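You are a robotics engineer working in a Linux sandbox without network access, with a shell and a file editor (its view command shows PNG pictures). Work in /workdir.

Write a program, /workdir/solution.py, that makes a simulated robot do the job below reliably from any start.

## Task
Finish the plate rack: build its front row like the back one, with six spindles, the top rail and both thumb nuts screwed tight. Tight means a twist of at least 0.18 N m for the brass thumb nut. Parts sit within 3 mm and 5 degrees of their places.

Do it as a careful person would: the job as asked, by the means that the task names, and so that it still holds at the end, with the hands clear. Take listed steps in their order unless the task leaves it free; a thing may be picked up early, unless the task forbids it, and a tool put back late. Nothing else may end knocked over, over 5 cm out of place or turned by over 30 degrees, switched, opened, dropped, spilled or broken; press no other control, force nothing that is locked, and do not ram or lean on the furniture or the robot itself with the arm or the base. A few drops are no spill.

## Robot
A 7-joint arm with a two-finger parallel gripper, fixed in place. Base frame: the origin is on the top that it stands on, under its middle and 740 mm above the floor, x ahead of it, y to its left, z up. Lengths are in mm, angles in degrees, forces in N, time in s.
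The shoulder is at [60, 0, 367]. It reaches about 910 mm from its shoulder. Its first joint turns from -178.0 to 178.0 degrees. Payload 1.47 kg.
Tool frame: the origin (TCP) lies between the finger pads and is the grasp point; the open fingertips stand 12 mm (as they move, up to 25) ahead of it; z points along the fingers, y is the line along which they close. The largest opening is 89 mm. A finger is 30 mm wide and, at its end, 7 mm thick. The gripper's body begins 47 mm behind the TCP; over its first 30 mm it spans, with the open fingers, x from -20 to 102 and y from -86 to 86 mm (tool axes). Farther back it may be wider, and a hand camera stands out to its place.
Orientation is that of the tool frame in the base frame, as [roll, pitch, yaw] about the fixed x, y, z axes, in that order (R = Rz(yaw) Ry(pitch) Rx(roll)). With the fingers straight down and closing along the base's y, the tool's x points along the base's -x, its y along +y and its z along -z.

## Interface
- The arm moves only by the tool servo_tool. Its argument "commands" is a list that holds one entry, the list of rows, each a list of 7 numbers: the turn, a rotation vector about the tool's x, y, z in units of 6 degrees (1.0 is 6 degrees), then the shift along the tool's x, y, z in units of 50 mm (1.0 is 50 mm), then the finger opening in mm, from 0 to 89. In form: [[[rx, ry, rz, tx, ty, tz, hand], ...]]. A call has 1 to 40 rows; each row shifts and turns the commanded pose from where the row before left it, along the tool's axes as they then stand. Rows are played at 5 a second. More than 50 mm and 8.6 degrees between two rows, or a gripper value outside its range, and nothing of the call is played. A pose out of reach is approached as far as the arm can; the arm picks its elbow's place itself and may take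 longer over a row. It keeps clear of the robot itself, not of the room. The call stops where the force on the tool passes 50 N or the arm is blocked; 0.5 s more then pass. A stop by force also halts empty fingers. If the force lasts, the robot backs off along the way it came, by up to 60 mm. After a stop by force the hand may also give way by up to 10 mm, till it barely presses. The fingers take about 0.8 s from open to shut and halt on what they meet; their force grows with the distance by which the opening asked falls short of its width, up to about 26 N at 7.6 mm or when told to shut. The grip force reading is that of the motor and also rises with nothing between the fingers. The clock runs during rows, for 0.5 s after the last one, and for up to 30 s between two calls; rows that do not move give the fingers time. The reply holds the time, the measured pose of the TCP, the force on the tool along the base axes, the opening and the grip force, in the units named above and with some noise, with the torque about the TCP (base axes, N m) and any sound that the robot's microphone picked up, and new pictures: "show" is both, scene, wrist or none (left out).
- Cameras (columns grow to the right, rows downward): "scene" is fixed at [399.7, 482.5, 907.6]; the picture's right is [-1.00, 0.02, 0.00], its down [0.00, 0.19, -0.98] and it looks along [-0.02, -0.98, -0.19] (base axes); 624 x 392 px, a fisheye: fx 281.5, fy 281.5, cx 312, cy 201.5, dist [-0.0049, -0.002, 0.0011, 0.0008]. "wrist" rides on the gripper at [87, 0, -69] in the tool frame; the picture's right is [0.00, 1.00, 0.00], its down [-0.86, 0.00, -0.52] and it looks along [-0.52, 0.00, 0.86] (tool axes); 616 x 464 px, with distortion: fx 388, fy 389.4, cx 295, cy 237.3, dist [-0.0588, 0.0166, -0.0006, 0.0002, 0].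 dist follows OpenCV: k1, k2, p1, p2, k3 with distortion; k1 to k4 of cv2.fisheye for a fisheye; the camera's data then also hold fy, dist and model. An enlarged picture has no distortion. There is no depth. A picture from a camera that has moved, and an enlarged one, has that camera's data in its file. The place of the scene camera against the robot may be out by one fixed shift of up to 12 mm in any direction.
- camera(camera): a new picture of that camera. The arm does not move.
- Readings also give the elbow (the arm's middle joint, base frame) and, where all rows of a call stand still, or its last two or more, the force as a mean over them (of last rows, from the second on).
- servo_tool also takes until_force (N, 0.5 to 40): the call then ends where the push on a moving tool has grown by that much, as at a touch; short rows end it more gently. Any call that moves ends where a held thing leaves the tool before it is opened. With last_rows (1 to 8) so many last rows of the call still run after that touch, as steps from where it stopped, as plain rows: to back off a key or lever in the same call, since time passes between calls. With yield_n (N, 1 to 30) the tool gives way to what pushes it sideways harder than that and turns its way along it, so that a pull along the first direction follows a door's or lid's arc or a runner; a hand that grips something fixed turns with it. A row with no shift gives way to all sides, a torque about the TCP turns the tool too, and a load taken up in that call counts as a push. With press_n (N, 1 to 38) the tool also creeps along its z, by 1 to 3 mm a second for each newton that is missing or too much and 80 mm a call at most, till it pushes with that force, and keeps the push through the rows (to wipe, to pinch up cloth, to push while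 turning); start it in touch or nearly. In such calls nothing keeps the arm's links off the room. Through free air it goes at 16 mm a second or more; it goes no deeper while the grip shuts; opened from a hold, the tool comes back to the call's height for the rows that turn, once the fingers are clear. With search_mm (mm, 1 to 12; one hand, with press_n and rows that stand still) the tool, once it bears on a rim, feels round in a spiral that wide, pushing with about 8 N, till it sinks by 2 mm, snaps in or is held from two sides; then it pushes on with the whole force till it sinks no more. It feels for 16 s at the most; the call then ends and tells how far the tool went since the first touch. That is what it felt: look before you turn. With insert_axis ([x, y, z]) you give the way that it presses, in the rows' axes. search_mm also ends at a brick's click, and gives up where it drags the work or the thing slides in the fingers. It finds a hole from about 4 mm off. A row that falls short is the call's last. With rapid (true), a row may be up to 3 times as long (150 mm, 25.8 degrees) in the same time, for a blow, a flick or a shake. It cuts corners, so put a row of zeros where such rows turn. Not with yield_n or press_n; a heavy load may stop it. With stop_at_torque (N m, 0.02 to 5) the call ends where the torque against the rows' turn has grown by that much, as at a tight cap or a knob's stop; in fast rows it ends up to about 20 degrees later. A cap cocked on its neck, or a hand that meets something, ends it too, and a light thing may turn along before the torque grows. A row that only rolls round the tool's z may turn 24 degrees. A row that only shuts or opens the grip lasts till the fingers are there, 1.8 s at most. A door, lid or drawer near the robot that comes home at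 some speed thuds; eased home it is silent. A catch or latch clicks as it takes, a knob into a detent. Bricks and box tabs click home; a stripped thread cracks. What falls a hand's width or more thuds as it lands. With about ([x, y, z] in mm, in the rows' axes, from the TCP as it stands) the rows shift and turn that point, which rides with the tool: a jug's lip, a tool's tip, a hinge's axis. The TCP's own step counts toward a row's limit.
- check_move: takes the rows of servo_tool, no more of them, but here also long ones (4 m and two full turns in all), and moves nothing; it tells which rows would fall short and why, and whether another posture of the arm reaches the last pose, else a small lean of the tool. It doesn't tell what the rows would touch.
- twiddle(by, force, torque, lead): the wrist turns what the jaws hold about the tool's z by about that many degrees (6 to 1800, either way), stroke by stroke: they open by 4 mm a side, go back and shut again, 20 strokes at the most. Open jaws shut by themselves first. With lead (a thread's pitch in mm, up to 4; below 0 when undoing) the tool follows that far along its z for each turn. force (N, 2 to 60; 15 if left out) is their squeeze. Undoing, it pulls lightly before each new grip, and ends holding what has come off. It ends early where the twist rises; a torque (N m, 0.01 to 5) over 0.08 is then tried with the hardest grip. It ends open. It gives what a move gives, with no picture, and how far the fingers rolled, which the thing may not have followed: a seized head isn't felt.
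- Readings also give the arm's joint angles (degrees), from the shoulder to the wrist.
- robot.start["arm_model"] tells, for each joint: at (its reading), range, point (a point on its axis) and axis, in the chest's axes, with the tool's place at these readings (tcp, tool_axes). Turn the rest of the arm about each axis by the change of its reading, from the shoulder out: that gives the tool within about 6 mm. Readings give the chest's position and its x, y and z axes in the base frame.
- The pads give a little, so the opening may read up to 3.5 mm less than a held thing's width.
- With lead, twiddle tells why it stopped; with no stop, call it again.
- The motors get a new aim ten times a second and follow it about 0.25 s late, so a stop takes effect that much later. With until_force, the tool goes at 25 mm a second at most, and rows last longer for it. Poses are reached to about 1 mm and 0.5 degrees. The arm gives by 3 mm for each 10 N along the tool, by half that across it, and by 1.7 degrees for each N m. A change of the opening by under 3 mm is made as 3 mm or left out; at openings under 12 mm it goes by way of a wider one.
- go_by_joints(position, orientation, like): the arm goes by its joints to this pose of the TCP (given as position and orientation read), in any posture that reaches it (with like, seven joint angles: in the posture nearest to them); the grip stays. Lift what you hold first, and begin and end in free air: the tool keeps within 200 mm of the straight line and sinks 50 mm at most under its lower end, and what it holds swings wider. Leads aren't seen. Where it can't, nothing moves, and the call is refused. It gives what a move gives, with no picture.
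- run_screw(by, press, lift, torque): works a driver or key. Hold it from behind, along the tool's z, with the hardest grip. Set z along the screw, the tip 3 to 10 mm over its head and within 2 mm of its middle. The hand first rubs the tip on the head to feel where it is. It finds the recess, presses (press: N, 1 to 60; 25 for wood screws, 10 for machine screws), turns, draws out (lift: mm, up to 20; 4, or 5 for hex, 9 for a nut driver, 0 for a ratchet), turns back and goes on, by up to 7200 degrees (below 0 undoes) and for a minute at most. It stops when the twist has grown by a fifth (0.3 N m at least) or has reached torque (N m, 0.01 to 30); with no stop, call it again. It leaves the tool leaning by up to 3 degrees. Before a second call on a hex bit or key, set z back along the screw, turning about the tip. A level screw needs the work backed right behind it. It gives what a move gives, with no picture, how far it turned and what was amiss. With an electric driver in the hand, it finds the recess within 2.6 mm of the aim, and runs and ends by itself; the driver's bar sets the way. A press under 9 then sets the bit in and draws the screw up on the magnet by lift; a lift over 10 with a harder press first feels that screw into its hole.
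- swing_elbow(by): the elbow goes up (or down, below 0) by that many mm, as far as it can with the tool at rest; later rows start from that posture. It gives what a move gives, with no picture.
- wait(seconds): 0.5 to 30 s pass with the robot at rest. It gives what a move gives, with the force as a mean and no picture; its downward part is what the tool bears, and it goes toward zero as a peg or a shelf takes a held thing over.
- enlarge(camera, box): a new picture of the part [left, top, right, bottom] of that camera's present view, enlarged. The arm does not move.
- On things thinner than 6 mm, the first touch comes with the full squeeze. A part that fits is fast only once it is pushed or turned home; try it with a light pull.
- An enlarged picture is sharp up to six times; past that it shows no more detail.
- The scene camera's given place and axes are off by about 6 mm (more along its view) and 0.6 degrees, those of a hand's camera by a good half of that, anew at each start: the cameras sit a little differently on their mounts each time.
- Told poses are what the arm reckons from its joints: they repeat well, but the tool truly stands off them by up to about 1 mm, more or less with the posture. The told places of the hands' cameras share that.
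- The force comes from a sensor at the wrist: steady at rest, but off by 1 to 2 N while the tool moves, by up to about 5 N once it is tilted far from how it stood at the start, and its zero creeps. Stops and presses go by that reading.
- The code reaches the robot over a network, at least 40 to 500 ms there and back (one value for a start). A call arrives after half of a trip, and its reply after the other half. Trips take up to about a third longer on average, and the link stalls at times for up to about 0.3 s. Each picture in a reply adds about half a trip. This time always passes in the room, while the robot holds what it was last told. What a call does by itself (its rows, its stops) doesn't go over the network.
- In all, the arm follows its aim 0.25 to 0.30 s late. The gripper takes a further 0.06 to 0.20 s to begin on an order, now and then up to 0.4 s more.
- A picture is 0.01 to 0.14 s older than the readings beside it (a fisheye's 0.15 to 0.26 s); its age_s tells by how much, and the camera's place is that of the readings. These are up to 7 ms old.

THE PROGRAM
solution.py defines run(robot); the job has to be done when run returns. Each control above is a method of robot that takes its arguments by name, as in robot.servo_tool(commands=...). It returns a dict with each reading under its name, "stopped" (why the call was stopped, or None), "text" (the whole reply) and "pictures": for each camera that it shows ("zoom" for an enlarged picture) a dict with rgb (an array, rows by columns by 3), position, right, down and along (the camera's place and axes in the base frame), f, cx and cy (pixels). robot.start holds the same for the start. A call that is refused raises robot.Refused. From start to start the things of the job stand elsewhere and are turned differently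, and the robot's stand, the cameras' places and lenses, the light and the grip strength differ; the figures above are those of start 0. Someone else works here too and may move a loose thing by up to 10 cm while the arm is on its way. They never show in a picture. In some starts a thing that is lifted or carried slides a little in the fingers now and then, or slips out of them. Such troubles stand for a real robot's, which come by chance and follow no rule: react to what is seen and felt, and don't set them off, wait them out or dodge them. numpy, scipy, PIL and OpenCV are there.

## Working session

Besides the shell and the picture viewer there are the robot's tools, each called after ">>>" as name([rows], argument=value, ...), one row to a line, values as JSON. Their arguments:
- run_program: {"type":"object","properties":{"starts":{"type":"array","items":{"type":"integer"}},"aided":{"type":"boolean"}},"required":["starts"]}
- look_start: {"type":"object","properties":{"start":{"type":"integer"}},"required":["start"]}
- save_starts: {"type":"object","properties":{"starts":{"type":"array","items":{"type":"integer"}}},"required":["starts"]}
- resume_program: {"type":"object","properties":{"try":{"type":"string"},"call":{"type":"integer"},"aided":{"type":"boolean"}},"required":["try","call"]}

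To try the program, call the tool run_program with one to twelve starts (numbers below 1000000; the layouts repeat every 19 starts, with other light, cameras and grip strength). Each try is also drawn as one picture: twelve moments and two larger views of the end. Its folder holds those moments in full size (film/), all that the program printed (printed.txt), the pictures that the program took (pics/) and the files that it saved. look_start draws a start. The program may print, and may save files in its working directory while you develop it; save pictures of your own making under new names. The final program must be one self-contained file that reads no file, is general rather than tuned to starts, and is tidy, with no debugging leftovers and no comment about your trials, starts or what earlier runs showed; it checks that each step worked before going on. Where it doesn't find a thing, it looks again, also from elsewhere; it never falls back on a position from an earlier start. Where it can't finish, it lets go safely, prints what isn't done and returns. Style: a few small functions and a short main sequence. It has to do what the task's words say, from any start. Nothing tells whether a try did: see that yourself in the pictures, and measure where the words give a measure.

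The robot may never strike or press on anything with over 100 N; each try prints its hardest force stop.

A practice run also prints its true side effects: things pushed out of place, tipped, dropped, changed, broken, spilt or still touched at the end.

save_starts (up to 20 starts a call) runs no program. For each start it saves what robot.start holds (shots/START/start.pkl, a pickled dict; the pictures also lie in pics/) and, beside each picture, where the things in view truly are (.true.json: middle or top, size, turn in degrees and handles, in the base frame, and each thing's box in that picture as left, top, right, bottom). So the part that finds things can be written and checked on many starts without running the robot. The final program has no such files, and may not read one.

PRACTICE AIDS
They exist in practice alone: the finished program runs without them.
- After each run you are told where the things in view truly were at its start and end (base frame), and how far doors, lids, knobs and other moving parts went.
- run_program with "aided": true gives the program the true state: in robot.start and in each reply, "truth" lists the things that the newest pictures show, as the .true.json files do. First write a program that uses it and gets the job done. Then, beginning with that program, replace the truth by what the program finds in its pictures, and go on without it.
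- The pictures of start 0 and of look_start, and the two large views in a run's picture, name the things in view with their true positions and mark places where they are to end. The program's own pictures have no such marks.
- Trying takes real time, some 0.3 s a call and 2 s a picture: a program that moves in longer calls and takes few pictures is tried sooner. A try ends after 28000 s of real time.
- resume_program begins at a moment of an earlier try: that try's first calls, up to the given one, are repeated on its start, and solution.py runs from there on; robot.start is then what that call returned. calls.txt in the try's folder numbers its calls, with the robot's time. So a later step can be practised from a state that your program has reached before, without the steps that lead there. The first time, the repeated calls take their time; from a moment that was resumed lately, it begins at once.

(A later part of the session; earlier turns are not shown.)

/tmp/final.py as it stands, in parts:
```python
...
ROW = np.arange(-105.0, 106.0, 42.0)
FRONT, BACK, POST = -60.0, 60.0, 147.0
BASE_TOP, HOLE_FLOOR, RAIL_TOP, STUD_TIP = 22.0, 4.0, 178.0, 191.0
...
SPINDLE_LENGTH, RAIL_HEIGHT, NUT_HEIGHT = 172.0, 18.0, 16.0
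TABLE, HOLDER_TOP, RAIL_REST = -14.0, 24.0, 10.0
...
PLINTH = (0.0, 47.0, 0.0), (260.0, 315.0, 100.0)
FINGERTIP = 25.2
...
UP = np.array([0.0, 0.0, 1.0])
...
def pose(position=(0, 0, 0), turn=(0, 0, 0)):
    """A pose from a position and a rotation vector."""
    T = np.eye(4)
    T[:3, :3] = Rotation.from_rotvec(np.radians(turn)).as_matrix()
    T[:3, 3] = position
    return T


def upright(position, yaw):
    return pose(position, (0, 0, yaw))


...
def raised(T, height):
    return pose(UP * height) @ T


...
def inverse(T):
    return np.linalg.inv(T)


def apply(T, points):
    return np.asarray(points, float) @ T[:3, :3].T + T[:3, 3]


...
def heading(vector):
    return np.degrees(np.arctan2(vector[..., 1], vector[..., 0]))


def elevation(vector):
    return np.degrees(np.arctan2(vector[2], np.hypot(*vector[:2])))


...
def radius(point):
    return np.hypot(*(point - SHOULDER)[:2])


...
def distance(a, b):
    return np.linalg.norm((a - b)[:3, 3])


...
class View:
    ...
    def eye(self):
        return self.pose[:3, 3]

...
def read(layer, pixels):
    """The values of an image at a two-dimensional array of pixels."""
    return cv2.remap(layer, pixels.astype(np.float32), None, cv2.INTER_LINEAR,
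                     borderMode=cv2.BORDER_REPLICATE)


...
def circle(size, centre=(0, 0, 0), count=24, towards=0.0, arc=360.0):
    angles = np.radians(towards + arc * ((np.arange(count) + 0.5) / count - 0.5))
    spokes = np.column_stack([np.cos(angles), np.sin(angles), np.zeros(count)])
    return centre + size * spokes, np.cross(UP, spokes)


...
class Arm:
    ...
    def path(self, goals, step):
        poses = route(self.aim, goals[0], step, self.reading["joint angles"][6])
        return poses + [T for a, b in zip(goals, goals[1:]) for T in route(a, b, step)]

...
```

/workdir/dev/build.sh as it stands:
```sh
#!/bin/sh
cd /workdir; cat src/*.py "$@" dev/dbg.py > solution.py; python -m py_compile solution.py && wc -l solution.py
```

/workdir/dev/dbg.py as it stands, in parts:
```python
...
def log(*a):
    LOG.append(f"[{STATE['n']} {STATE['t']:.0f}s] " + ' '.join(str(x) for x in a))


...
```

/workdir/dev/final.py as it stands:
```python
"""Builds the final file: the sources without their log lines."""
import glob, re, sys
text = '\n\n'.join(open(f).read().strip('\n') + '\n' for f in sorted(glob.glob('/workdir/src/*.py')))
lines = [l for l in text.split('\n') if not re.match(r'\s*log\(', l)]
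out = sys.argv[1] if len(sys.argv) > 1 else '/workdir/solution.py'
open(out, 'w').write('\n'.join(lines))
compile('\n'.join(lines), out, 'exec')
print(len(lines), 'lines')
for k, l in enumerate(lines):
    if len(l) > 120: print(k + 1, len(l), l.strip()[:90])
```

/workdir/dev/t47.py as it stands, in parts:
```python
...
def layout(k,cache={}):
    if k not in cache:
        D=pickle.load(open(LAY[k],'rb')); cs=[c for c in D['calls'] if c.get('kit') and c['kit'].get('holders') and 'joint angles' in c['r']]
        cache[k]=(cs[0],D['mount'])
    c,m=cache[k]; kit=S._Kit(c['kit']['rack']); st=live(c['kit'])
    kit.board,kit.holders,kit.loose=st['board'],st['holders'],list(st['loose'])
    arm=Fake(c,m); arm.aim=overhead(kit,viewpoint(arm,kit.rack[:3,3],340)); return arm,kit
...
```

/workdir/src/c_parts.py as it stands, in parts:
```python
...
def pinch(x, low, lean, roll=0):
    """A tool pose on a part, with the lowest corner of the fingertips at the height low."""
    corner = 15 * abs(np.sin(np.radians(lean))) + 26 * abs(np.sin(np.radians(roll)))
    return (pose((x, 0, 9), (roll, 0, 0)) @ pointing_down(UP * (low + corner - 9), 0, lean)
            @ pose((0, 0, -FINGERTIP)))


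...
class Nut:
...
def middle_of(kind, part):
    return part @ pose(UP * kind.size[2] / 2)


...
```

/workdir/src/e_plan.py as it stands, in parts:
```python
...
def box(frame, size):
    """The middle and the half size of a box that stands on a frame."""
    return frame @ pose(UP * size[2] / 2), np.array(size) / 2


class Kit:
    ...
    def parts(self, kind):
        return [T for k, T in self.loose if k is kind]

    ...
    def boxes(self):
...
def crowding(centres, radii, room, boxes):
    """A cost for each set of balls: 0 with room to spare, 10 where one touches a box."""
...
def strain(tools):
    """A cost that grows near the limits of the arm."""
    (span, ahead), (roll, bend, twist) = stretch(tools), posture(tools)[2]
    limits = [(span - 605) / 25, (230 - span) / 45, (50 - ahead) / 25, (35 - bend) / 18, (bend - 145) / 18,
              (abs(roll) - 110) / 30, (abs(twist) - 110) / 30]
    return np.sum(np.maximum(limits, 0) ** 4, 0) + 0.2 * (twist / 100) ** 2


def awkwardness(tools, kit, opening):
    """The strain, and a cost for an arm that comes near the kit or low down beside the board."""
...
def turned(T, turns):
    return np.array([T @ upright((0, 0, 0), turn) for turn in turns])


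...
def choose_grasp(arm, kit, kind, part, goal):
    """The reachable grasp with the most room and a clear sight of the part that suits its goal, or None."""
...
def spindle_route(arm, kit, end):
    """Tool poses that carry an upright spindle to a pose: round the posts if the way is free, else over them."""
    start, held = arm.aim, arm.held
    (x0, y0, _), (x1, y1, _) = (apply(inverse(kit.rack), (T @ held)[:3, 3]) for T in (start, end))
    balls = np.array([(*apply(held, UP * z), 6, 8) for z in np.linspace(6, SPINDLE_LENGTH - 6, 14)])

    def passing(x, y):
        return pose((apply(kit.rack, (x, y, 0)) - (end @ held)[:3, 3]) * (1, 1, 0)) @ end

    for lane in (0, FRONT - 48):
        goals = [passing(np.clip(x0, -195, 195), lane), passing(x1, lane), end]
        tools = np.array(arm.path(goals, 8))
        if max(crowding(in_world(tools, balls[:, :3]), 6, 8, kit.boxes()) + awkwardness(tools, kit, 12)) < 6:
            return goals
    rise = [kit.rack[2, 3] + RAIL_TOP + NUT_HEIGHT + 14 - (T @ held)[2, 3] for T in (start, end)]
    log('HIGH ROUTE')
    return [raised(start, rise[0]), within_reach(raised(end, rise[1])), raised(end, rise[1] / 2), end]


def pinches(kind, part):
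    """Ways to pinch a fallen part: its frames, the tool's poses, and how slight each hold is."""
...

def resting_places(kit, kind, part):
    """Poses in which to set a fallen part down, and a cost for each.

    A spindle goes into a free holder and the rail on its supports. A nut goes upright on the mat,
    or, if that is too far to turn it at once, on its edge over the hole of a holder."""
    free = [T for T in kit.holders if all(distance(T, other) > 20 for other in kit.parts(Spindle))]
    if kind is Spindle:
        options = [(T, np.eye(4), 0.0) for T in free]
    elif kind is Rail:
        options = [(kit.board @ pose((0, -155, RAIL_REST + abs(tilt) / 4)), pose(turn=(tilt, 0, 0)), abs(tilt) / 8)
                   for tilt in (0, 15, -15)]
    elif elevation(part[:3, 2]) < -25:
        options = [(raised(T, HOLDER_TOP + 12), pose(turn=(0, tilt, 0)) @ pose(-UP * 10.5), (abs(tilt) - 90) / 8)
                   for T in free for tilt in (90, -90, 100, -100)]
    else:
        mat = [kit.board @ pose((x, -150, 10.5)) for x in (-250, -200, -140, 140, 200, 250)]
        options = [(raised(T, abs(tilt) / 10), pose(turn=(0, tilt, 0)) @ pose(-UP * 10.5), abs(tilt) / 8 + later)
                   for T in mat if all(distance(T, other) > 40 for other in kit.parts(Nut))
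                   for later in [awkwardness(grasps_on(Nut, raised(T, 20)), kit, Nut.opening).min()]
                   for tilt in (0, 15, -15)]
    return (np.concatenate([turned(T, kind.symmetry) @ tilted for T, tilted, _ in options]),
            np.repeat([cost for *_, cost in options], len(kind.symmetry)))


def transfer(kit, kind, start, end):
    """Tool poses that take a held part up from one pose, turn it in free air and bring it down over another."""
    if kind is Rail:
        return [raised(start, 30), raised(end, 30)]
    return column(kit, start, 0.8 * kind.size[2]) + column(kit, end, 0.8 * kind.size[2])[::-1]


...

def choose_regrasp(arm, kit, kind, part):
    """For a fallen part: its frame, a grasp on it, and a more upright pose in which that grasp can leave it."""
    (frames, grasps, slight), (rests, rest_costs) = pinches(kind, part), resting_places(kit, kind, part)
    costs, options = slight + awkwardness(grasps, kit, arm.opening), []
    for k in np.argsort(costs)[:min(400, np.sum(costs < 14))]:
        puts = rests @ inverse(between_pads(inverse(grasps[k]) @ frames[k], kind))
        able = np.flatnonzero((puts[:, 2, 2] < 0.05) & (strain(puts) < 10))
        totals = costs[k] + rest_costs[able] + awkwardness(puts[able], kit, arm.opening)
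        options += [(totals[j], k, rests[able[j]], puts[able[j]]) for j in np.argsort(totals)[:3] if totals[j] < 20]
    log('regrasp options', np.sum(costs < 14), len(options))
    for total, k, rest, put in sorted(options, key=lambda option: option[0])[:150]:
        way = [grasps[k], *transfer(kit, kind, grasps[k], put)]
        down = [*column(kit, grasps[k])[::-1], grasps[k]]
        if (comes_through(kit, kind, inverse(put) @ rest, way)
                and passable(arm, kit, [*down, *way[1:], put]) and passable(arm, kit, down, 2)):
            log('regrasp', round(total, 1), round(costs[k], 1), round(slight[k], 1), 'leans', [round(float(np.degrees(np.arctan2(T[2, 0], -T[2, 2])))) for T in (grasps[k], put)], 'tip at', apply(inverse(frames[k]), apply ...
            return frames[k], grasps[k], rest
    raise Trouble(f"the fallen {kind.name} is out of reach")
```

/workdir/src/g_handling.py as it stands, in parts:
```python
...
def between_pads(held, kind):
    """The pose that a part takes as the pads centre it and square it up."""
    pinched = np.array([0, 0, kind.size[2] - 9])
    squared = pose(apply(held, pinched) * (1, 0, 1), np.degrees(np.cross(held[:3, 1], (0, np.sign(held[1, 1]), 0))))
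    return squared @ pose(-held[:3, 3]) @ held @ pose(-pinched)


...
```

```bash
cd /workdir; dev/build.sh; grep -h "TROUBLE the fingers are empty" runs/0[2345]*/log.txt | sed 's/^\[[^]]*\] TROUBLE the fingers are empty//' | sort -u | cut -c1-190 | tail -70; ls runs | cut -c1-3 | uniq -c | tail -40 | tr '\n' ' '
```

```text
1776 solution.py
 [  -0. -155.  108.] [('rail', [0.0, -158.0, 19.0], -2, 0), ('nut', [-257.0, -142.0, 8.0], 67, 0), ('nut', [240.0, -150.0, 8.0], 0, 0)]
 [ -1. -60. 233.] [('rail', [-5.0, -109.0, 8.0], 0, 0), ('nut', [-257.0, -142.0, 7.0], 67, 0), ('nut', [240.0, -151.0, 7.0], 0, 0)]
 [ -1. -61. 233.] [('rail', [-1.0, -123.0, 17.0], -2, 153), ('nut', [-240.0, -150.0, 8.0], 0, 0), ('nut', [241.0, -149.0, 8.0], 0, 0)]
 [ -4. -60. 233.] [('rail', [-24.0, -133.0, 23.0], 11, 89), ('nut', [-240.0, -150.0, 9.0], 0, 0), ('nut', [241.0, -149.0, 9.0], 0, 0)]
 [ -5. -60. 234.] [('rail', [-26.0, -161.0, 20.0], 7, 0), ('nut', [-237.0, -165.0, 9.0], -147, 0), ('nut', [241.0, -150.0, 9.0], 1, 0)]
 [ -6. -60. 232.] [('rail', [-26.0, -160.0, 19.0], 9, 0), ('nut', [240.0, -149.0, 8.0], 0, 0)]
 [ -7. -60. 233.] [('rail', [-24.0, -103.0, 14.0], -2, 90), ('nut', [-240.0, -150.0, 8.0], 0, 0), ('nut', [239.0, -151.0, 8.0], 0, 0)]
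 [ -7. -60. 233.] [('rail', [-24.0, -136.0, 19.0], 0, 0), ('nut', [-239.0, -150.0, 8.0], 0, 0), ('nut', [241.0, -151.0, 8.0], 0, 0)]
 [ -71. -111.  110.] [('spindle', [-6.0, -64.0, 29.0], -55, 90), ('rail', [1.0, -155.0, 20.0], 0, 0), ('nut', [-240.0, -150.0, 9.0], 0, 0), ('nut', [241.0, -149.0, 9.0], 0, 0)]
 [ 240. -141.   32.] [('rail', [0.0, -60.0, 170.0], 0, 0), ('nut', [-147.0, -60.0, 187.0], 9, 0), ('nut', [176.0, -131.0, 9.0], 15, 0)]
 [ 243. -143.   31.] [('rail', [-0.0, -60.0, 169.0], 0, 0), ('nut', [-147.0, -60.0, 186.0], 35, 0), ('nut', [155.0, -119.0, 8.0], 0, 0)]
 [ 244. -142.   31.] [('rail', [0.0, -61.0, 169.0], 0, 0), ('nut', [-147.0, -61.0, 186.0], 37, 0), ('nut', [147.0, -119.0, 8.0], 0, 0)]
 [ 244. -144.   93.] [('rail', [1.0, -60.0, 170.0], 0, 0), ('nut', [-147.0, -60.0, 187.0], 127, 0), ('nut', [241.0, -152.0, 9.0], -1, 0)]
 [ 245. -142.   32.] [('rail', [1.0, -60.0, 170.0], 0, 0), ('nut', [-147.0, -60.0, 187.0], 127, 0), ('nut', [143.0, -140.0, 9.0], -5, 0)]
 [ 246. -141.   84.] [('rail', [1.0, -60.0, 169.0], 0, 0), ('nut', [-146.0, -60.0, 186.0], 36, 0), ('nut', [242.0, -150.0, 8.0], 2, 0)]
 [ 253. -147.  189.] [('rail', [0.0, -61.0, 169.0], 0, 0), ('nut', [271.0, -75.0, 11.0], -149, 44)]
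 [ 75. -53. 191.] [('spindle', [114.0, -99.0, 33.0], 25, 87), ('rail', [1.0, -155.0, 20.0], 1, 0), ('nut', [-237.0, -165.0, 9.0], -147, 0), ('nut', [241.0, -149.0, 9.0], 1, 0)]
 [ 77. -54. 191.] [('spindle', [112.0, -95.0, 32.0], 22, 87), ('rail', [-0.0, -154.0, 19.0], 0, 0), ('nut', [240.0, -149.0, 8.0], 0, 0)]
 [ 79. -55. 192.] [('spindle', [16.0, -88.0, 31.0], -35, 88), ('rail', [-1.0, -155.0, 19.0], 0, 0), ('nut', [-241.0, -149.0, 8.0], 0, 0), ('nut', [239.0, -151.0, 8.0], 0, 0)]
 [ 79. -55. 195.] [('spindle', [-5.0, -63.0, 29.0], -55, 90), ('rail', [0.0, -154.0, 20.0], 0, 0), ('nut', [-240.0, -150.0, 9.0], 0, 0), ('nut', [241.0, -149.0, 9.0], 0, 0)]
 [ 79. -59. 193.] [('spindle', [94.0, -105.0, 32.0], -180, 87), ('rail', [0.0, -154.0, 19.0], 0, 0), ('nut', [-221.0, -163.0, 8.0], 84, 0), ('nut', [241.0, -149.0, 8.0], 0, 0)]
 [ 91. -73. 162.] [('spindle', [155.0, -25.0, 28.0], 123, 90), ('rail', [-1.0, -155.0, 19.0], 0, 0), ('nut', [-258.0, -159.0, 8.0], 103, 0), ('nut', [239.0, -150.0, 8.0], 0, 0)]
 [-157.    1.  204.] [('spindle', [-212.0, 1.0, 97.0], -9, 21), ('rail', [-0.0, -155.0, 19.0], 0, 0), ('nut', [-221.0, -164.0, 8.0], 84, 0), ('nut', [240.0, -151.0, 8.0], 0, 0)]
 [-183. -111.  242.] [('rail', [0.0, -61.0, 169.0], 0, 0), ('nut', [-106.0, -180.0, 8.0], -136, 180), ('nut', [241.0, -150.0, 8.0], 0, 0)]
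 [-191.   -2.  194.] [('spindle', [-157.0, 25.0, 71.0], -25, 38), ('rail', [-0.0, -154.0, 19.0], 0, 0), ('nut', [-240.0, -149.0, 8.0], 0, 0), ('nut', [240.0, -149.0, 8.0], 0, 0)]
 [-192. -109.  245.] [('rail', [-1.0, -59.0, 169.0], 0, 0), ('nut', [-265.0, -154.0, 10.0], 79, 13), ('nut', [250.0, -145.0, 8.0], 4, 0)]
 [-202. -155.   87.] [('rail', [-0.0, -60.0, 170.0], 1, 0), ('nut', [-146.0, -61.0, 187.0], -165, 0), ('nut', [-204.0, -156.0, 9.0], 146, 0)]
 [-217. -122.  245.] [('rail', [-0.0, -60.0, 169.0], 0, 0), ('nut', [-280.0, -98.0, 12.0], -166, 49), ('nut', [241.0, -150.0, 8.0], 0, 0)]
 [-222. -152.  181.] [('rail', [-0.0, -60.0, 170.0], 0, 0), ('nut', [-236.0, -184.0, 9.0], -50, 180), ('nut', [241.0, -150.0, 9.0], 0, 0)]
 [-234. -169.   27.] [('rail', [1.0, -60.0, 168.0], 0, 0), ('nut', [-175.0, -135.0, 7.0], -99, 0), ('nut', [241.0, -149.0, 7.0], 0, 0)]
 [-240. -146.   30.] [('rail', [-1.0, -60.0, 169.0], 0, 0), ('nut', [-167.0, -119.0, 8.0], -2, 0), ('nut', [239.0, -150.0, 8.0], 0, 0)]
 [-240. -150.   27.] [('rail', [-1.0, -60.0, 169.0], 0, 0), ('nut', [-176.0, -131.0, 8.0], 1, 0), ('nut', [239.0, -151.0, 8.0], 0, 0)]
 [-244. -144.   72.] [('rail', [1.0, -60.0, 168.0], 0, 0), ('nut', [-241.0, -149.0, 7.0], 3, 0), ('nut', [240.0, -151.0, 7.0], 0, 0)]
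 [-253. -157.   93.] [('rail', [-1.0, -59.0, 169.0], 0, 0), ('nut', [-268.0, -154.0, 8.0], 77, 0), ('nut', [-147.0, -60.0, 186.0], 105, 0)]
 [-253. -160.   90.] [('rail', [-0.0, -60.0, 170.0], 0, 0), ('nut', [-258.0, -161.0, 9.0], 109, 0), ('nut', [241.0, -150.0, 9.0], 0, 0)]
 [148. -62. 243.] [('rail', [1.0, -60.0, 169.0], 0, 0), ('nut', [-146.0, -60.0, 186.0], -20, 0), ('nut', [278.0, -182.0, 8.0], 60, 0)]
 [149. -62. 243.] [('rail', [-0.0, -60.0, 170.0], 1, 0), ('nut', [-146.0, -61.0, 187.0], -165, 0), ('nut', [203.0, -72.0, 9.0], 98, 180)]
 [149. -63. 244.] [('rail', [-1.0, -59.0, 169.0], 0, 0), ('nut', [-147.0, -60.0, 186.0], -111, 0), ('nut', [196.0, -76.0, 8.0], 30, 0)]
 [207. -77.  92.] [('rail', [-0.0, -59.0, 169.0], 0, 0), ('nut', [196.0, -77.0, 8.0], 27, 0)]
 [232. -20. 128.] [('rail', [1.0, -59.0, 170.0], 0, 0), ('nut', [241.0, -3.0, 35.0], 110, 56), ('nut', [241.0, -150.0, 9.0], 0, 0)]
 [236. -77. 233.] [('rail', [1.0, -60.0, 168.0], 0, 0), ('nut', [-147.0, -60.0, 185.0], 2, 0), ('nut', [292.0, -273.0, -4.0], -32, 164)]
 [273. -86. 233.] [('rail', [-0.0, -60.0, 169.0], -1, 0), ('nut', [-147.0, -61.0, 186.0], 110, 0), ('nut', [261.0, -111.0, 8.0], 2, 0)]
      4 017       6 018       1 019       1 020       4 021       4 022       1 023       8 024       8 025       1 026       1 027       8 028       6 029       6 030       8 031       7 032       1 033       1 034      12 035       1 036       1 037       1 038       1 039       1 040       1 041       6 042       1 043       1 044      12 045      12 046       1 047       1 048       1 049       1 050       1 051       1 052      12 053      12 054       1 055      12 056 
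```

```bash
cd /workdir; cat > dev/t75.py <<'EOF'
"""chains of regrasps for fallen nuts, by planning alone"""
import sys; sys.path.insert(0,'/workdir/dev'); from t47 import *
def case(rng,k):
    arm,kit=layout(k); side=rng.choice([-1,1])
    kit.loose=[(Nut,T) for T in kit.parts(Nut) if apply(inverse(kit.rack),T[:3,3])[0]>0 and side<0]
    kit.fitted+=[(Spindle,pose((x,FRONT,HOLE_FLOOR))) for x in ROW]+[(Rail,pose((0,FRONT,160)))]
    while True:
        c=np.array([side*rng.normal(215,55),rng.normal(-120,55),8.]); 
        c[2]+=22*(abs(c[0])<165 and c[1]>-80)-14*(abs(c[0])>300 or c[1]<-195)
        tilt=rng.choice([0,180],p=[.4,.6]); T=kit.rack@pose(c,(tilt,0,0))@pose(-UP*8)
        if crowding(apply(T,circle(12.5,UP*8)[0]),0,.1,kit.boxes()+[box(pose(PLINTH[0]),PLINTH[1])])==0: return arm,kit,T,side,(c.round().tolist(),int(tilt))
def chain(arm,kit,T,side):
    steps=[]
    for _ in range(5):
        arm.opening=42
        if elevation(T[:3,2])>84 and choose_grasp(arm,kit,Nut,T,kit.rack@pose((side*POST,FRONT,184))) is not None: return True,steps
        arm.opening=36
        try: _,_,rest=choose_regrasp(arm,kit,Nut,T)
        except Trouble: return False,steps+[S.LOG[-1][7:]]
        steps.append(S.LOG[-1][15:30]+str(apply(inverse(kit.rack),rest[:3,3]).round())+f'{90-elevation(rest[:3,2]):.0f}')
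        e=elevation(rest[:3,2]); m=middle_of(Nut,rest)[:3,3]
        T=rest if abs(e)<30 else upright((*m[:2],kit.rack[2,3]+8),0)@pose(turn=(180*(e<0),0,0))@pose(-UP*8)
    return False,steps
if __name__=='__main__':
    ok=0; N=[int(x) for x in sys.argv[1].split(',')] if len(sys.argv)==2 else range(int(sys.argv[1]),int(sys.argv[2])); t=time.time()
    for i in N:
        rng=np.random.default_rng(i); k=sorted(LAY)[i%len(LAY)]
        arm,kit,T,side,info=case(rng,k); good,steps=chain(arm,kit,T,side); ok+=good
        if not good or len(sys.argv)==2: print(i,good,'layout',k,info,'r',radius(T[:3,3]).round(),steps,flush=True)
    print(ok,'of',len(N),round((time.time()-t)/len(N),1),'s each')
EOF
export OMP_NUM_THREADS=1; (timeout 560 python dev/t75.py 0 57 > /tmp/a.txt 2>&1 &); timeout 560 python dev/t75.py 57 114 > /tmp/b.txt 2>&1; sleep 5; cat /tmp/a.txt /tmp/b.txt
```

```text
1 False layout 1 ([-206.0, -147.0, 8.0], 180) r 660.0 ['10.0 9.0 4.5 le[-247.   58.   36.]90', 'regrasp options 753 0']
3 False layout 3 ([190.0, -132.0, 8.0], 180) r 285.0 ['12.1 9.1 4.5 le[-235.  -83.   38.]100', 'regrasp options 499 0']
8 False layout 8 ([141.0, -195.0, 8.0], 180) r 103.0 ['regrasp options 3 0']
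9 False layout 9 ([-228.0, -211.0, -6.0], 180) r 609.0 ['13.4 6.8 4.5 le[248.   3.  38.]100', 'regrasp options 780 0']
13 False layout 13 ([217.0, -148.0, 8.0], 180) r 277.0 ['11.5 5.5 2.3 le[-240.  -15.   38.]100', 'regrasp options 635 0']
14 False layout 14 ([-196.0, -51.0, 8.0], 180) r 656.0 ['regrasp options 0 0']
15 False layout 15 ([237.0, -149.0, 8.0], 180) r 758.0 ['10.0 9.0 4.5 le[-247.   56.   36.]90', 'regrasp options 813 0']
16 False layout 16 ([315.0, -141.0, -6.0], 180) r 178.0 ['regrasp options 2 0']
18 False layout 18 ([326.0, -69.0, -6.0], 180) r 275.0 ['18.3 9.4 4.5 le[-248.   57.   38.]100', 'regrasp options 1051 0']
19 False layout 0 ([184.0, -85.0, 8.0], 180) r 655.0 ['regrasp options 0 0']
22 False layout 3 ([149.0, -192.0, 8.0], 180) r 302.0 ['9.2 5.5 4.9 lea[-237.  -84.   38.]100', 'regrasp options 599 0']
24 False layout 5 ([-234.0, -184.0, 8.0], 180) r 595.0 ['7.5 6.1 3.4 lea[248.   3.  38.]100', 'regrasp options 736 0']
30 False layout 11 ([-256.0, -173.0, 8.0], 180) r 659.0 ['10.5 9.5 4.5 le[247.   6.  36.]90', 'regrasp options 799 0']
34 False layout 15 ([-146.0, 22.0, 30.0], 180) r 498.0 ['regrasp options 0 0']
37 False layout 18 ([-190.0, -192.0, 8.0], 180) r 358.0 ['7.1 4.5 3.4 lea[-248.   57.   38.]100', 'regrasp options 1051 0']
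38 False layout 0 ([-240.0, -36.0, 8.0], 180) r 574.0 ['regrasp options 0 0']
41 False layout 3 ([230.0, -120.0, 8.0], 180) r 258.0 ['regrasp options 72 12']
44 False layout 6 ([159.0, -99.0, 8.0], 180) r 312.0 ['regrasp options 0 0']
46 False layout 8 ([190.0, -115.0, 8.0], 180) r 195.0 ['15.7 5.9 4.5 le[-248.   58.   38.]100', 'regrasp options 1030 0']
50 False layout 12 ([189.0, -83.0, 8.0], 180) r 671.0 ['regrasp options 0 0']
53 False layout 15 ([196.0, -88.0, 8.0], 180) r 685.0 ['regrasp options 2 0']
56 False layout 18 ([-235.0, -38.0, 8.0], 180) r 463.0 ['regrasp options 0 0']
35 of 57 5.9 s each
58 False layout 1 ([220.0, -236.0, -6.0], 0) r 797.0 ['regrasp options 0 0']
59 False layout 2 ([163.0, -152.0, 8.0], 0) r 140.0 ['regrasp options 300 900']
60 False layout 3 ([-195.0, -75.0, 8.0], 180) r 665.0 ['regrasp options 0 0']
68 False layout 11 ([-225.0, -134.0, 8.0], 180) r 642.0 ['10.7 9.7 4.5 le[247.   6.  36.]90', 'regrasp options 799 0']
69 False layout 12 ([-234.0, 26.0, 8.0], 180) r 505.0 ['regrasp options 1 0']
71 False layout 14 ([243.0, -126.0, 8.0], 180) r 253.0 ['12.3 9.0 4.5 le[-235.  -83.   38.]100', 'regrasp options 576 0']
72 False layout 15 ([138.0, -173.0, 8.0], 180) r 739.0 ['17.0 10.4 4.5 l[-247.   56.   38.]100', 'regrasp options 808 0']
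75 False layout 18 ([243.0, -119.0, 8.0], 180) r 188.0 ['14.8 5.9 4.5 le[-248.   57.   38.]100', 'regrasp options 1051 0']
76 False layout 0 ([207.0, -144.0, 8.0], 180) r 718.0 ['10.0 8.9 4.5 le[-248.   57.   36.]90', 'regrasp options 733 0']
80 False layout 4 ([192.0, -152.0, 8.0], 180) r 770.0 ['regrasp options 8 12']
81 False layout 5 ([-258.0, -160.0, 8.0], 180) r 624.0 ['10.4 9.4 4.5 le[248.   3.  36.]90', 'regrasp options 708 0']
87 False layout 11 ([208.0, -93.0, 8.0], 180) r 314.0 ['17.4 5.9 4.5 le[-226. -107.   38.]100', 'regrasp options 591 0']
88 False layout 12 ([185.0, -178.0, 8.0], 180) r 756.0 ['12.6 6.0 4.5 le[-248.   58.   38.]100', 'regrasp options 813 0']
90 False layout 14 ([189.0, -126.0, 8.0], 180) r 291.0 ['11.6 5.5 2.3 le[-240.  -15.   38.]100', 'regrasp options 604 0']
93 False layout 17 ([247.0, -160.0, 8.0], 180) r 259.0 ['11.9 9.0 4.5 le[-235.  -84.   38.]100', 'regrasp options 488 0']
99 False layout 4 ([189.0, -117.0, 8.0], 180) r 738.0 ['regrasp options 1 3']
100 False layout 5 ([338.0, -154.0, -6.0], 180) r 176.0 ['regrasp options 22 0']
101 False layout 6 ([-198.0, -100.0, 8.0], 180) r 633.0 ['12.7 6.6 2.3 le[-240.  -15.   38.]100', 'regrasp options 666 0']
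103 False layout 8 ([130.0, -192.0, 8.0], 180) r 102.0 ['regrasp options 4 0']
105 False layout 10 ([-202.0, -62.0, 8.0], 180) r 658.0 ['regrasp options 3 0']
107 False layout 12 ([-111.0, -122.0, 8.0], 180) r 639.0 ['14.8 4.3 2.3 le[247. -68.  38.]100', 'regrasp options 765 0']
108 False layout 13 ([-202.0, -82.0, 8.0], 180) r 642.0 ['regrasp options 8 2']
111 False layout 16 ([-169.0, -113.0, 8.0], 180) r 591.0 ['11.1 10.1 4.5 l[248. -68.  36.]90', 'regrasp options 803 16']
113 False layout 18 ([-244.0, -123.0, 8.0], 180) r 432.0 ['11.6 9.1 4.5 le[-246.   56.   38.]100', 'regrasp options 1072 0']
33 of 57 6.4 s each
```

```bash
cd /workdir; cat > dev/t76.py <<'EOF'
import sys; sys.path.insert(0,'/workdir/dev'); from t75 import *
for i in map(int,sys.argv[1].split(',')):
    rng=np.random.default_rng(i); k=sorted(LAY)[i%len(LAY)]
    arm,kit,T,side,info=case(rng,k); arm.opening=36
    _,_,part=choose_regrasp(arm,kit,Nut,T)
    (frames, grasps, slight), (rests, rest_costs) = pinches(Nut, part), resting_places(kit, Nut, part)
    costs=slight+awkwardness(grasps,kit,36); out=[]
    print(i,len(costs),'rest costs',np.unique(rest_costs.round(1)))
    for n,k in enumerate(np.argsort(costs)[:1500]):
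        puts = rests @ inverse(between_pads(inverse(grasps[k]) @ frames[k], Nut))
        able = np.flatnonzero((puts[:, 2, 2] < 0.05) & (strain(puts) < 10))
        if not len(able): continue
        aw=awkwardness(puts[able], kit, 36); totals = costs[k] + rest_costs[able] + aw; j=np.argmin(totals)
        out.append((totals[j].round(1),n,costs[k].round(1),slight[k].round(1),rest_costs[able[j]].round(1),aw[j].round(1),[round(90+elevation(X[:3,2])) for X in (grasps[k],puts[able[j]])],apply(inverse(frames[k]), apply(grasps[k], UP * FINGERTIP)).round(),apply(inverse(kit.rack),rests[able[j]][:3,3]).round()))
    for o in sorted(out,key=lambda o:o[0])[:5]: print(*o)
EOF
OMP_NUM_THREADS=1 python dev/t76.py 1,3,24; grep -h "regrasp" runs/0[45]*/log.txt | cut -c1-200 | tail -40
```

```text
1 8100 rest costs [0.  0.1 1.9 2. ]
12.3 469 8.7 2.6 1.9 1.7 [16, 60] [ 8.  1. 19.] [-202. -148.    2.]
12.9 502 9.3 3.3 1.9 1.6 [16, 60] [ 7.  1. 19.] [-202. -148.    2.]
13.3 525 9.7 3.6 1.9 1.8 [16, 60] [ 8. -3. 19.] [-202. -148.    2.]
13.7 542 9.9 2.1 1.9 2.0 [16, 60] [10.  2. 18.] [-251. -147.    2.]
13.9 571 10.3 4.3 1.9 1.6 [16, 60] [ 7. -2. 19.] [-202. -148.    2.]
3 8100 rest costs [0.  1.9]
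26.6 535 16.0 4.9 1.9 8.7 [21, 70] [ 4. -0. 20.] [-249. -152.    2.]
32.3 688 21.8 7.2 1.9 8.6 [25, 70] [ 4.  2. 20.] [-249. -152.    2.]
36.4 785 26.1 2.6 1.9 8.4 [21, 70] [ 5. -0. 20.] [-249. -152.    2.]
38.7 808 27.3 4.4 1.9 9.4 [18, 72] [ 5. -2. 20.] [-249. -152.    2.]
38.9 813 27.7 6.7 1.9 9.3 [18, 72] [ 3. -2. 20.] [-249. -152.    2.]
24 8100 rest costs [0.  1.9]
20.3 432 8.4 2.1 1.9 10.0 [16, 70] [ 9.  2. 20.] [-250. -153.    2.]
20.3 439 8.4 2.5 1.9 9.9 [16, 70] [ 7.  1. 20.] [-250. -153.    2.]
21.2 489 9.3 3.3 1.9 9.9 [16, 70] [ 5.  1. 20.] [-250. -153.    2.]
21.6 522 9.9 3.4 1.9 9.8 [18, 70] [ 5. -1. 20.] [-250. -153.    2.]
21.6 536 10.1 2.7 1.9 9.6 [18, 70] [ 7. -1. 20.] [-250. -153.    2.]
[97 524s] regrasp options 246 472
[98 524s] regrasp 5.5 5.5 5.4 leans [-30, -30] tip at [135.8   0.    8.5] rest [  -3.2 -153.1   10. ] 0 [-12.  50.  -8.]
[219 756s] regrasp options 226 295
[220 756s] regrasp 5.3 5.3 5.3 leans [-15, -15] tip at [155.8   0.   -4.1] rest [-41.9 -57.8  10. ] 0 [-11.  29. -11.]
[267 854s] regrasp options 191 268
[268 854s] regrasp 5.5 5.4 5.4 leans [-30, -30] tip at [146.   -1.4   6.2] rest [-41.9 -57.8  10. ] 0 [-22.  50.   9.]
[302 923s] regrasp options 188 265
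[303 923s] regrasp 5.5 5.4 5.4 leans [-30, -30] tip at [146.   -1.4   6.2] rest [-41.7 -57.7  10. ] 0 [-22.  50.   9.]
[339 993s] regrasp options 185 260
[340 993s] regrasp 5.4 5.4 5.4 leans [-30, -30] tip at [146.   -1.4   6.2] rest [-41.5 -57.8  10. ] 0 [-22.  50.   9.]
[379 1068s] regrasp options 191 268
[380 1068s] regrasp 5.4 5.4 5.4 leans [-30, -30] tip at [146.   -1.4   6.2] rest [-41.8 -57.9  10. ] 0 [-22.  50.   9.]
[336 468s] regrasp options 306 202
[337 468s] regrasp 9.2 8.2 4.5 leans [45, -45] tip at [-9.2 -0.   5.6] rest [247.7   2.5  36. ] 90 [42. 57. 17.]
[377 560s] regrasp options 207 9
[378 560s] regrasp 12.3 6.5 2.6 leans [-15, 57] tip at [ 7.3  0.  18.7] rest [-248.2 -152.6    1.9] 15 [-96.  47. 140.]
[460 862s] regrasp options 260 360
[461 862s] regrasp 2.2 2.0 1.7 leans [0, -42] tip at [-11.5   0.   12.7] rest [ 140.4 -150.3    0. ] 0 [-33.  55. -13.]
[426 728s] regrasp options 433 1200
[427 728s] regrasp 1.0 0.7 0.7 leans [-30, 60] tip at [  8.    0.  123.9] rest [-240.3   65.4   -0. ] 0 [-74.  60. 118.]
[904 1665s] regrasp options 89 267
[36 862s] regrasp options 265 795
[37 862s] regrasp 6.6 6.3 3.4 leans [-45, -45] tip at [-10.3   0.7  14.3] rest [-250.8 -148.4    0. ] 0 [13. 82. 12.]
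[35 164s] regrasp options 134 402
[36 164s] regrasp 1.2 0.6 0.6 leans [-15, 75] tip at [  7.7   0.  157.9] rest [-239.7   -4.9   -0. ] 0 [-73.  86. 131.]
[86 790s] regrasp options 201 589
[87 790s] regrasp 8.2 7.9 5.7 leans [-45, -45] tip at [-9.2  0.9 15.4] rest [ 248.2 -150.9   -0. ] 0 [-0. 56.  0.]
[493 805s] regrasp options 159 467
[496 805s] regrasp 6.0 5.7 1.5 leans [-45, -45] tip at [-11.3   0.   13.3] rest [ 249.2 -150.3   -0. ] 0 [ 0. 55.  0.]
[543 897s] regrasp options 81 203
[546 897s] regrasp 6.8 6.4 3.4 leans [-45, -7] tip at [-10.4  -0.7   7.1] rest [-250.7 -149.    -0. ] 0 [ 3. 21.  6.]
```

```bash
cd /workdir; for d in runs/0{22,24,25,28,29,30,31,32,35,42,45,46,53,54}_*; do if ! grep -q "exp_drop\|DROP\|def drop" $d/solution.py; then echo "$d $(grep -c 'SLID' $d/log.txt) | $(grep 'TROUBLE' $d/log.txt | head -1 | sed 's/.*TROUBLE//' | cut -c1-60)"; fi; done | awk -F'|' '{n++} length($2)>2 {print} END {print n, "runs"}'
```

```text
runs/035_start124 0 |  the fingers are empty [ 240. -141.   32.] [('rail', [0.0, -
runs/035_start127 1 |  the fingers are empty [-183. -111.  242.] [('rail', [0.0, -
runs/035_start128 0 |  the fingers are empty [-253. -160.   90.] [('rail', [-0.0, 
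runs/035_start130 0 |  the fingers are empty [-240. -150.   27.] [('rail', [-1.0, 
runs/035_start132 0 |  the top rail is out of reach [ 18. -15. 373.] [('rail', [-1
runs/042_start122 0 |  the fingers are empty [ 246. -141.   84.] [('rail', [1.0, -
runs/042_start125 1 |  the spindle does not sit in its place [-21. -60. 227.] [('r
runs/042_start134 3 |  the spindle does not sit in its place [ 61. -61. 225.] [('r
runs/045_start142 0 |  the spindle does not sit in its place [108. -65. 226.] [('r
runs/045_start143 0 |  the fingers are empty [-222. -152.  181.] [('rail', [-0.0, 
runs/045_start144 0 |  the fingers are empty [-192. -109.  245.] [('rail', [-1.0, 
runs/045_start146 0 |  the fingers are empty [-234. -169.   27.] [('rail', [1.0, -
runs/045_start147 2 |  the spindle does not sit in its place [-21. -58. 226.] [('r
runs/045_start149 0 |  the spindle does not sit in its place [-104.  -60.  226.] [
runs/045_start151 0 |  the spindles' holders were not found [148.  21. 338.] [('ra
runs/046_start151 0 |  the fingers met something on their way to the top rail [ -5
runs/046_start152 0 |  the spindle does not sit in its place [-105.  -57.  226.] [
runs/046_start157 1 |  the fingers are empty [-191.   -2.  194.] [('spindle', [-15
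runs/046_start160 0 |  the fingers are empty [ 243. -143.   31.] [('rail', [-0.0, 
runs/046_start170 0 |  the fingers are empty [ 244. -144.   93.] [('rail', [1.0, -
runs/053_start176 0 |  the fingers are empty [-244. -144.   72.] [('rail', [1.0, -
runs/053_start177 0 |  the spindles' holders were not found [127. -62. 338.] [('ra
runs/053_start179 0 |  the fingers are empty [ 244. -142.   31.] [('rail', [0.0, -
runs/054_start183 0 |  the fingers are empty [  -0. -155.  108.] [('rail', [0.0, -
runs/054_start189 0 |  the fingers are empty [273. -86. 233.] [('rail', [-0.0, -60
runs/054_start190 0 |  the fingers are empty [-240. -146.   30.] [('rail', [-1.0, 
73 runs
```

```bash
cd /workdir; cp -r src dev/src_v10; python dev/final.py dev/final_v10.py; python - <<'EOF'
def sub(f, a, b):
    s = open(f).read()
    assert s.count(a) == 1, (f, a, s.count(a))
    open(f, 'w').write(s.replace(a, b))
sub('src/e_plan.py', "for k in np.argsort(costs)[:min(400, np.sum(costs < 14))]:", "for k in np.flatnonzero(costs < 14):")
sub('src/e_plan.py', "(x0, y0, _), (x1, y1, _) = (apply(inverse(kit.rack), (T @ held)[:3, 3]) for T in (start, end))", "x0, x1 = ((inverse(kit.rack) @ T @ held)[0, 3] for T in (start, end))")
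EOF
dev/build.sh; export OMP_NUM_THREADS=1; (timeout 570 python dev/t75.py 0 57 > /tmp/a.txt 2>&1 &); timeout 570 python dev/t75.py 57 114 > /tmp/b.txt 2>&1; sleep 5; cat /tmp/a.txt /tmp/b.txt
```

```text
1651 lines
1776 solution.py
3 False layout 3 ([190.0, -132.0, 8.0], 180) r 285.0 ['12.1 9.1 4.5 le[-235.  -83.   38.]100', 'regrasp options 499 0']
8 False layout 8 ([141.0, -195.0, 8.0], 180) r 103.0 ['regrasp options 3 0']
13 False layout 13 ([217.0, -148.0, 8.0], 180) r 277.0 ['11.5 5.5 2.3 le[-240.  -15.   38.]100', 'regrasp options 635 0']
14 False layout 14 ([-196.0, -51.0, 8.0], 180) r 656.0 ['regrasp options 0 0']
16 False layout 16 ([315.0, -141.0, -6.0], 180) r 178.0 ['regrasp options 2 0']
18 False layout 18 ([326.0, -69.0, -6.0], 180) r 275.0 ['18.3 9.4 4.5 le[-248.   57.   38.]100', 'regrasp options 1051 0']
19 False layout 0 ([184.0, -85.0, 8.0], 180) r 655.0 ['regrasp options 0 0']
22 False layout 3 ([149.0, -192.0, 8.0], 180) r 302.0 ['9.2 5.5 4.9 lea[-237.  -84.   38.]100', 'regrasp options 599 0']
24 False layout 5 ([-234.0, -184.0, 8.0], 180) r 595.0 ['7.5 6.1 3.4 lea[248.   3.  38.]100', 'regrasp options 736 0']
34 False layout 15 ([-146.0, 22.0, 30.0], 180) r 498.0 ['regrasp options 0 0']
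37 False layout 18 ([-190.0, -192.0, 8.0], 180) r 358.0 ['7.1 4.5 3.4 lea[-248.   57.   38.]100', 'regrasp options 1051 0']
38 False layout 0 ([-240.0, -36.0, 8.0], 180) r 574.0 ['regrasp options 0 0']
41 False layout 3 ([230.0, -120.0, 8.0], 180) r 258.0 ['regrasp options 72 12']
44 False layout 6 ([159.0, -99.0, 8.0], 180) r 312.0 ['regrasp options 0 0']
46 False layout 8 ([190.0, -115.0, 8.0], 180) r 195.0 ['15.7 5.9 4.5 le[-248.   58.   38.]100', 'regrasp options 1030 0']
50 False layout 12 ([189.0, -83.0, 8.0], 180) r 671.0 ['regrasp options 0 0']
53 False layout 15 ([196.0, -88.0, 8.0], 180) r 685.0 ['regrasp options 2 0']
56 False layout 18 ([-235.0, -38.0, 8.0], 180) r 463.0 ['regrasp options 0 0']
39 of 57 8.1 s each
58 False layout 1 ([220.0, -236.0, -6.0], 0) r 797.0 ['regrasp options 0 0']
59 False layout 2 ([163.0, -152.0, 8.0], 0) r 140.0 ['regrasp options 300 900']
60 False layout 3 ([-195.0, -75.0, 8.0], 180) r 665.0 ['regrasp options 0 0']
69 False layout 12 ([-234.0, 26.0, 8.0], 180) r 505.0 ['regrasp options 1 0']
71 False layout 14 ([243.0, -126.0, 8.0], 180) r 253.0 ['12.3 9.0 4.5 le[-235.  -83.   38.]100', 'regrasp options 576 0']
75 False layout 18 ([243.0, -119.0, 8.0], 180) r 188.0 ['14.8 5.9 4.5 le[-248.   57.   38.]100', 'regrasp options 1051 0']
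80 False layout 4 ([192.0, -152.0, 8.0], 180) r 770.0 ['regrasp options 8 12']
87 False layout 11 ([208.0, -93.0, 8.0], 180) r 314.0 ['17.4 5.9 4.5 le[-226. -107.   38.]100', 'regrasp options 591 0']
90 False layout 14 ([189.0, -126.0, 8.0], 180) r 291.0 ['11.6 5.5 2.3 le[-240.  -15.   38.]100', 'regrasp options 604 0']
93 False layout 17 ([247.0, -160.0, 8.0], 180) r 259.0 ['11.9 9.0 4.5 le[-235.  -84.   38.]100', 'regrasp options 488 0']
99 False layout 4 ([189.0, -117.0, 8.0], 180) r 738.0 ['regrasp options 1 3']
100 False layout 5 ([338.0, -154.0, -6.0], 180) r 176.0 ['regrasp options 22 0']
101 False layout 6 ([-198.0, -100.0, 8.0], 180) r 633.0 ['12.7 6.6 2.3 le[-240.  -15.   38.]100', 'regrasp options 666 0']
103 False layout 8 ([130.0, -192.0, 8.0], 180) r 102.0 ['regrasp options 4 0']
105 False layout 10 ([-202.0, -62.0, 8.0], 180) r 658.0 ['regrasp options 3 0']
107 False layout 12 ([-111.0, -122.0, 8.0], 180) r 639.0 ['14.8 4.3 2.3 le[247. -68.  38.]100', 'regrasp options 765 0']
108 False layout 13 ([-202.0, -82.0, 8.0], 180) r 642.0 ['regrasp options 8 2']
40 of 57 8.2 s each
```

```bash
cd /workdir; python - <<'EOF'
def sub(f, a, b):
    s = open(f).read()
    assert s.count(a) == 1, (f, a, s.count(a))
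    open(f, 'w').write(s.replace(a, b))
s = open('src/e_plan.py').read()
a, b = s.index('def resting_places'), s.index('def transfer')
s = s[:a] + '''def nut_rests(kit, part):
    """Where a fallen nut may be set down: the place of its knurl, its tilt there, and a cost.

    It is righted by stages: onto its edge over the hole of a holder, then aslant or upright on the mat.
    One that lies upside down in a tight place may first have to go flat on a holder."""
    tilt_now, tops = 90 - elevation(part[:3, 2]), [raised(T, HOLDER_TOP) for T in kit.holders]
    if tilt_now > 115:
        options = [(raised(T, 12), tilt, (tilt - 90) / 8) for T in tops for tilt in (90, 100, 110)]
        if all(distance(raised(T, NUT_HEIGHT), part) > 20 for T in tops):
            options += [(raised(T, 5.5 + (180 - tilt) / 5), tilt, 14 + (180 - tilt) / 8 + room_at(kit, T, 45))
                        for T in tops for tilt in (180, 165)]
        return options
    mat = [kit.board @ pose((x, -150, 0)) for x in (-250, -200, -140, 140, 200, 250)]
    return [(raised(T, 10.5 + min(tilt / 10, 2.5)), tilt, tilt / 7 + room_at(kit, T, 12))
            for T in mat if all(distance(T, other) > 40 for other in kit.parts(Nut))
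            for tilt in (0, 15, 27, 50, 60) if tilt <= max(tilt_now - 20, 15)]


def room_at(kit, place, lean):
    """How awkward it is at best to pinch a nut at a place with the hand leaning that much."""
    tools = turned(raised(place, 20), Nut.symmetry)[:, None] @ [pinch(0, 2, side * lean) for side in (-1, 1)]
    return awkwardness(tools, kit, Nut.opening).min()


def resting_places(kit, kind, part):
    """Poses in which to set a fallen part down, and a cost for each.

    A spindle goes into a free holder and the rail on its supports."""
    if kind is Spindle:
        options = [(T, np.eye(4), 0.0) for T in kit.holders if all(distance(T, S) > 20 for S in kit.parts(Spindle))]
    elif kind is Rail:
        options = [(kit.board @ pose((0, -155, RAIL_REST + abs(tilt) / 4)), pose(turn=(tilt, 0, 0)), abs(tilt) / 8)
                   for tilt in (0, 15, -15)]
    else:
        options = [(T, pose(turn=(0, side * tilt, 0)) @ pose(-Nut.waists[0]), cost)
                   for T, tilt, cost in nut_rests(kit, part) for side in ((1, -1) if tilt % 180 else (1,))]
    return (np.concatenate([turned(T, kind.symmetry) @ tilted for T, tilted, _ in options]),
            np.repeat([cost for *_, cost in options], len(kind.symmetry)))


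''' + s[b:]
a, b = s.index('def choose_regrasp'), s.index('    log(\'regrasp options\'')
s = s[:a] + '''def choose_regrasp(arm, kit, kind, part):
    """For a fallen part: its frame, a grasp on it, and a more upright pose in which that grasp can leave it."""
    (frames, grasps, slight), (rests, rest_costs) = pinches(kind, part), resting_places(kit, kind, part)
    costs, options = slight + awkwardness(grasps, kit, arm.opening), []
    for k in np.flatnonzero(costs < 14):
        puts = rests @ inverse(between_pads(inverse(grasps[k]) @ frames[k], kind))
        strains = np.where(puts[:, 2, 2] < 0.05, strain(puts), np.inf)
        able = np.argsort(strains + rest_costs)[:min(150, np.sum(strains < 10))]
        efforts = costs[k] + awkwardness(puts[able], kit, arm.opening)
        options += sorted([(effort + rest_costs[j], k, j) for effort, j in zip(efforts, able) if effort < 19])[:3]
''' + s[b:]
open('src/e_plan.py', 'w').write(s)
sub('src/e_plan.py', '''    for total, k, rest, put in sorted(options, key=lambda option: option[0])[:150]:
''', '''    for total, k, j in sorted(options)[:200]:
        rest = rests[j]
        put = rest @ inverse(between_pads(inverse(grasps[k]) @ frames[k], kind))
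''')
sub('dev/t75.py', "T=rest if abs(e)<30 else upright((*m[:2],kit.rack[2,3]+8),0)@pose(turn=(180*(e<0),0,0))@pose(-UP*8)",
 "t=90-e; t=0 if t<35 else 48 if t<70 else 90 if t<115 else 180; w=apply(rest,UP*10.5); w[2]=kit.rack[2,3]+{0:10.5,48:12.8,90:35.5,180:29.5}[t]; T=upright(w,heading(rest[:3,2]))@pose(turn=(0,t,0))@pose(-UP*10.5)")
sub('dev/t75.py', "range(5)", "range(7)")
sub('dev/t75.py', "if not good or len(sys.argv)==2:", "if not good or len(steps)>2 or len(sys.argv)==2:")
EOF
dev/build.sh; export OMP_NUM_THREADS=1; (timeout 570 python dev/t75.py 3,8,13,14,16,18,19,22,24,34,37,38,41,44,46,50,53,56 > /tmp/a.txt 2>&1 &); timeout 570 python dev/t75.py 58,59,60,69,71,75,80,87,90,93,99,100,101,103,105,107,108 > /tmp/b.txt 2>&1; sleep 20; cat /tmp/a.txt /tmp/b.txt
```

```text
1795 solution.py
3 True layout 3 ([190.0, -132.0, 8.0], 180) r 285.0 ['11.8 9.1 4.5 le[-238.  -84.   39.]110', '10.8 1.6 1.1 le[-244. -156.    8.]60', '2.7 1.9 1.7 lea[-250. -149.    0.]0']
8 True layout 8 ([141.0, -195.0, 8.0], 180) r 103.0 ['19.7 13.7 3.4 l[-247.   58.   39.]110', '12.3 2.5 2.0 le[-246. -142.    8.]60', '2.5 1.9 1.7 lea[-250. -150.    0.]0']
13 True layout 13 ([217.0, -148.0, 8.0], 180) r 277.0 ['11.5 8.9 4.5 le[-238.  -84.   40.]110', '9.2 1.1 1.1 lea[-246. -157.    6.]50', '3.2 1.1 1.1 lea[-200. -150.    0.]0']
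14 False layout 14 ([-196.0, -51.0, 8.0], 180) r 656.0 ['regrasp options 0 0']
16 False layout 16 ([315.0, -141.0, -6.0], 180) r 178.0 ['regrasp options 2 0']
18 True layout 18 ([326.0, -69.0, -6.0], 180) r 275.0 ['13.7 9.4 4.5 le[-248.   57.   40.]110', '11.2 2.5 2.0 le[-248. -158.    6.]50', '2.6 2.0 1.7 lea[-200. -151.   -0.]0']
19 False layout 0 ([184.0, -85.0, 8.0], 180) r 655.0 ['regrasp options 0 0']
22 True layout 3 ([149.0, -192.0, 8.0], 180) r 302.0 ['7.4 4.4 3.4 lea[-238.  -84.   39.]110', '10.8 1.6 1.1 le[-244. -156.    8.]60', '2.7 1.9 1.7 lea[-250. -149.    0.]0']
24 True layout 5 ([-234.0, -184.0, 8.0], 180) r 595.0 ['7.5 6.1 3.4 lea[248.   3.  38.]100', '14.7 7.4 4.9 le[-243. -146.    6.]50', '3.3 2.7 2.3 lea[-250. -150.   -0.]0']
34 False layout 15 ([-146.0, 22.0, 30.0], 180) r 498.0 ['regrasp options 0 0']
58 False layout 1 ([220.0, -236.0, -6.0], 0) r 797.0 ['regrasp options 0 0']
59 False layout 2 ([163.0, -152.0, 8.0], 0) r 140.0 ['regrasp options 300 900']
60 False layout 3 ([-195.0, -75.0, 8.0], 180) r 665.0 ['regrasp options 0 0']
69 False layout 12 ([-234.0, 26.0, 8.0], 180) r 505.0 ['regrasp options 1 0']
71 True layout 14 ([243.0, -126.0, 8.0], 180) r 253.0 ['11.7 9.0 4.5 le[-238.  -84.   40.]110', '9.3 1.3 1.1 lea[-246. -156.    6.]50', '2.7 1.1 1.1 lea[-250. -149.    0.]0']
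75 True layout 18 ([243.0, -119.0, 8.0], 180) r 188.0 ['10.1 5.9 4.5 le[-248.   57.   40.]110', '11.2 2.5 2.0 le[-248. -158.    6.]50', '2.6 2.0 1.7 lea[-200. -151.   -0.]0']
80 False layout 4 ([192.0, -152.0, 8.0], 180) r 770.0 ['regrasp options 8 12']
87 True layout 11 ([208.0, -93.0, 8.0], 180) r 314.0 ['11.9 5.9 4.5 le[-226. -107.   40.]110', '9.0 1.1 1.1 lea[-232. -174.    6.]50', '3.1 2.2 1.7 lea[ 210. -149.    0.]0']
90 True layout 14 ([189.0, -126.0, 8.0], 180) r 291.0 ['11.7 9.0 4.5 le[-238.  -84.   40.]110', '9.3 1.3 1.1 lea[-246. -156.    6.]50', '2.7 1.1 1.1 lea[-250. -149.    0.]0']
93 True layout 17 ([247.0, -160.0, 8.0], 180) r 259.0 ['11.7 9.0 4.5 le[-238.  -84.   39.]110', '11.1 1.5 1.1 le[-244. -156.    8.]60', '3.0 1.9 1.7 lea[-250. -150.    0.]0']
99 False layout 4 ([189.0, -117.0, 8.0], 180) r 738.0 ['regrasp options 1 3']
100 True layout 5 ([338.0, -154.0, -6.0], 180) r 176.0 ['14.3 7.0 4.5 le[-235.  -84.   39.]110', '8.5 2.3 1.5 lea[-251. -155.    4.]27']
101 False layout 6 ([-198.0, -100.0, 8.0], 180) r 633.0 ['regrasp options 14 8']
103 False layout 8 ([130.0, -192.0, 8.0], 180) r 102.0 ['regrasp options 4 5']
105 False layout 10 ([-202.0, -62.0, 8.0], 180) r 658.0 ['regrasp options 3 0']
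107 True layout 12 ([-111.0, -122.0, 8.0], 180) r 639.0 ['14.8 4.3 2.3 le[247. -68.  38.]100', '7.1 1.3 1.1 lea[-145. -148.    4.]27']
108 False layout 13 ([-202.0, -82.0, 8.0], 180) r 642.0 ['regrasp options 8 0']
7 of 17 21.4 s each
```

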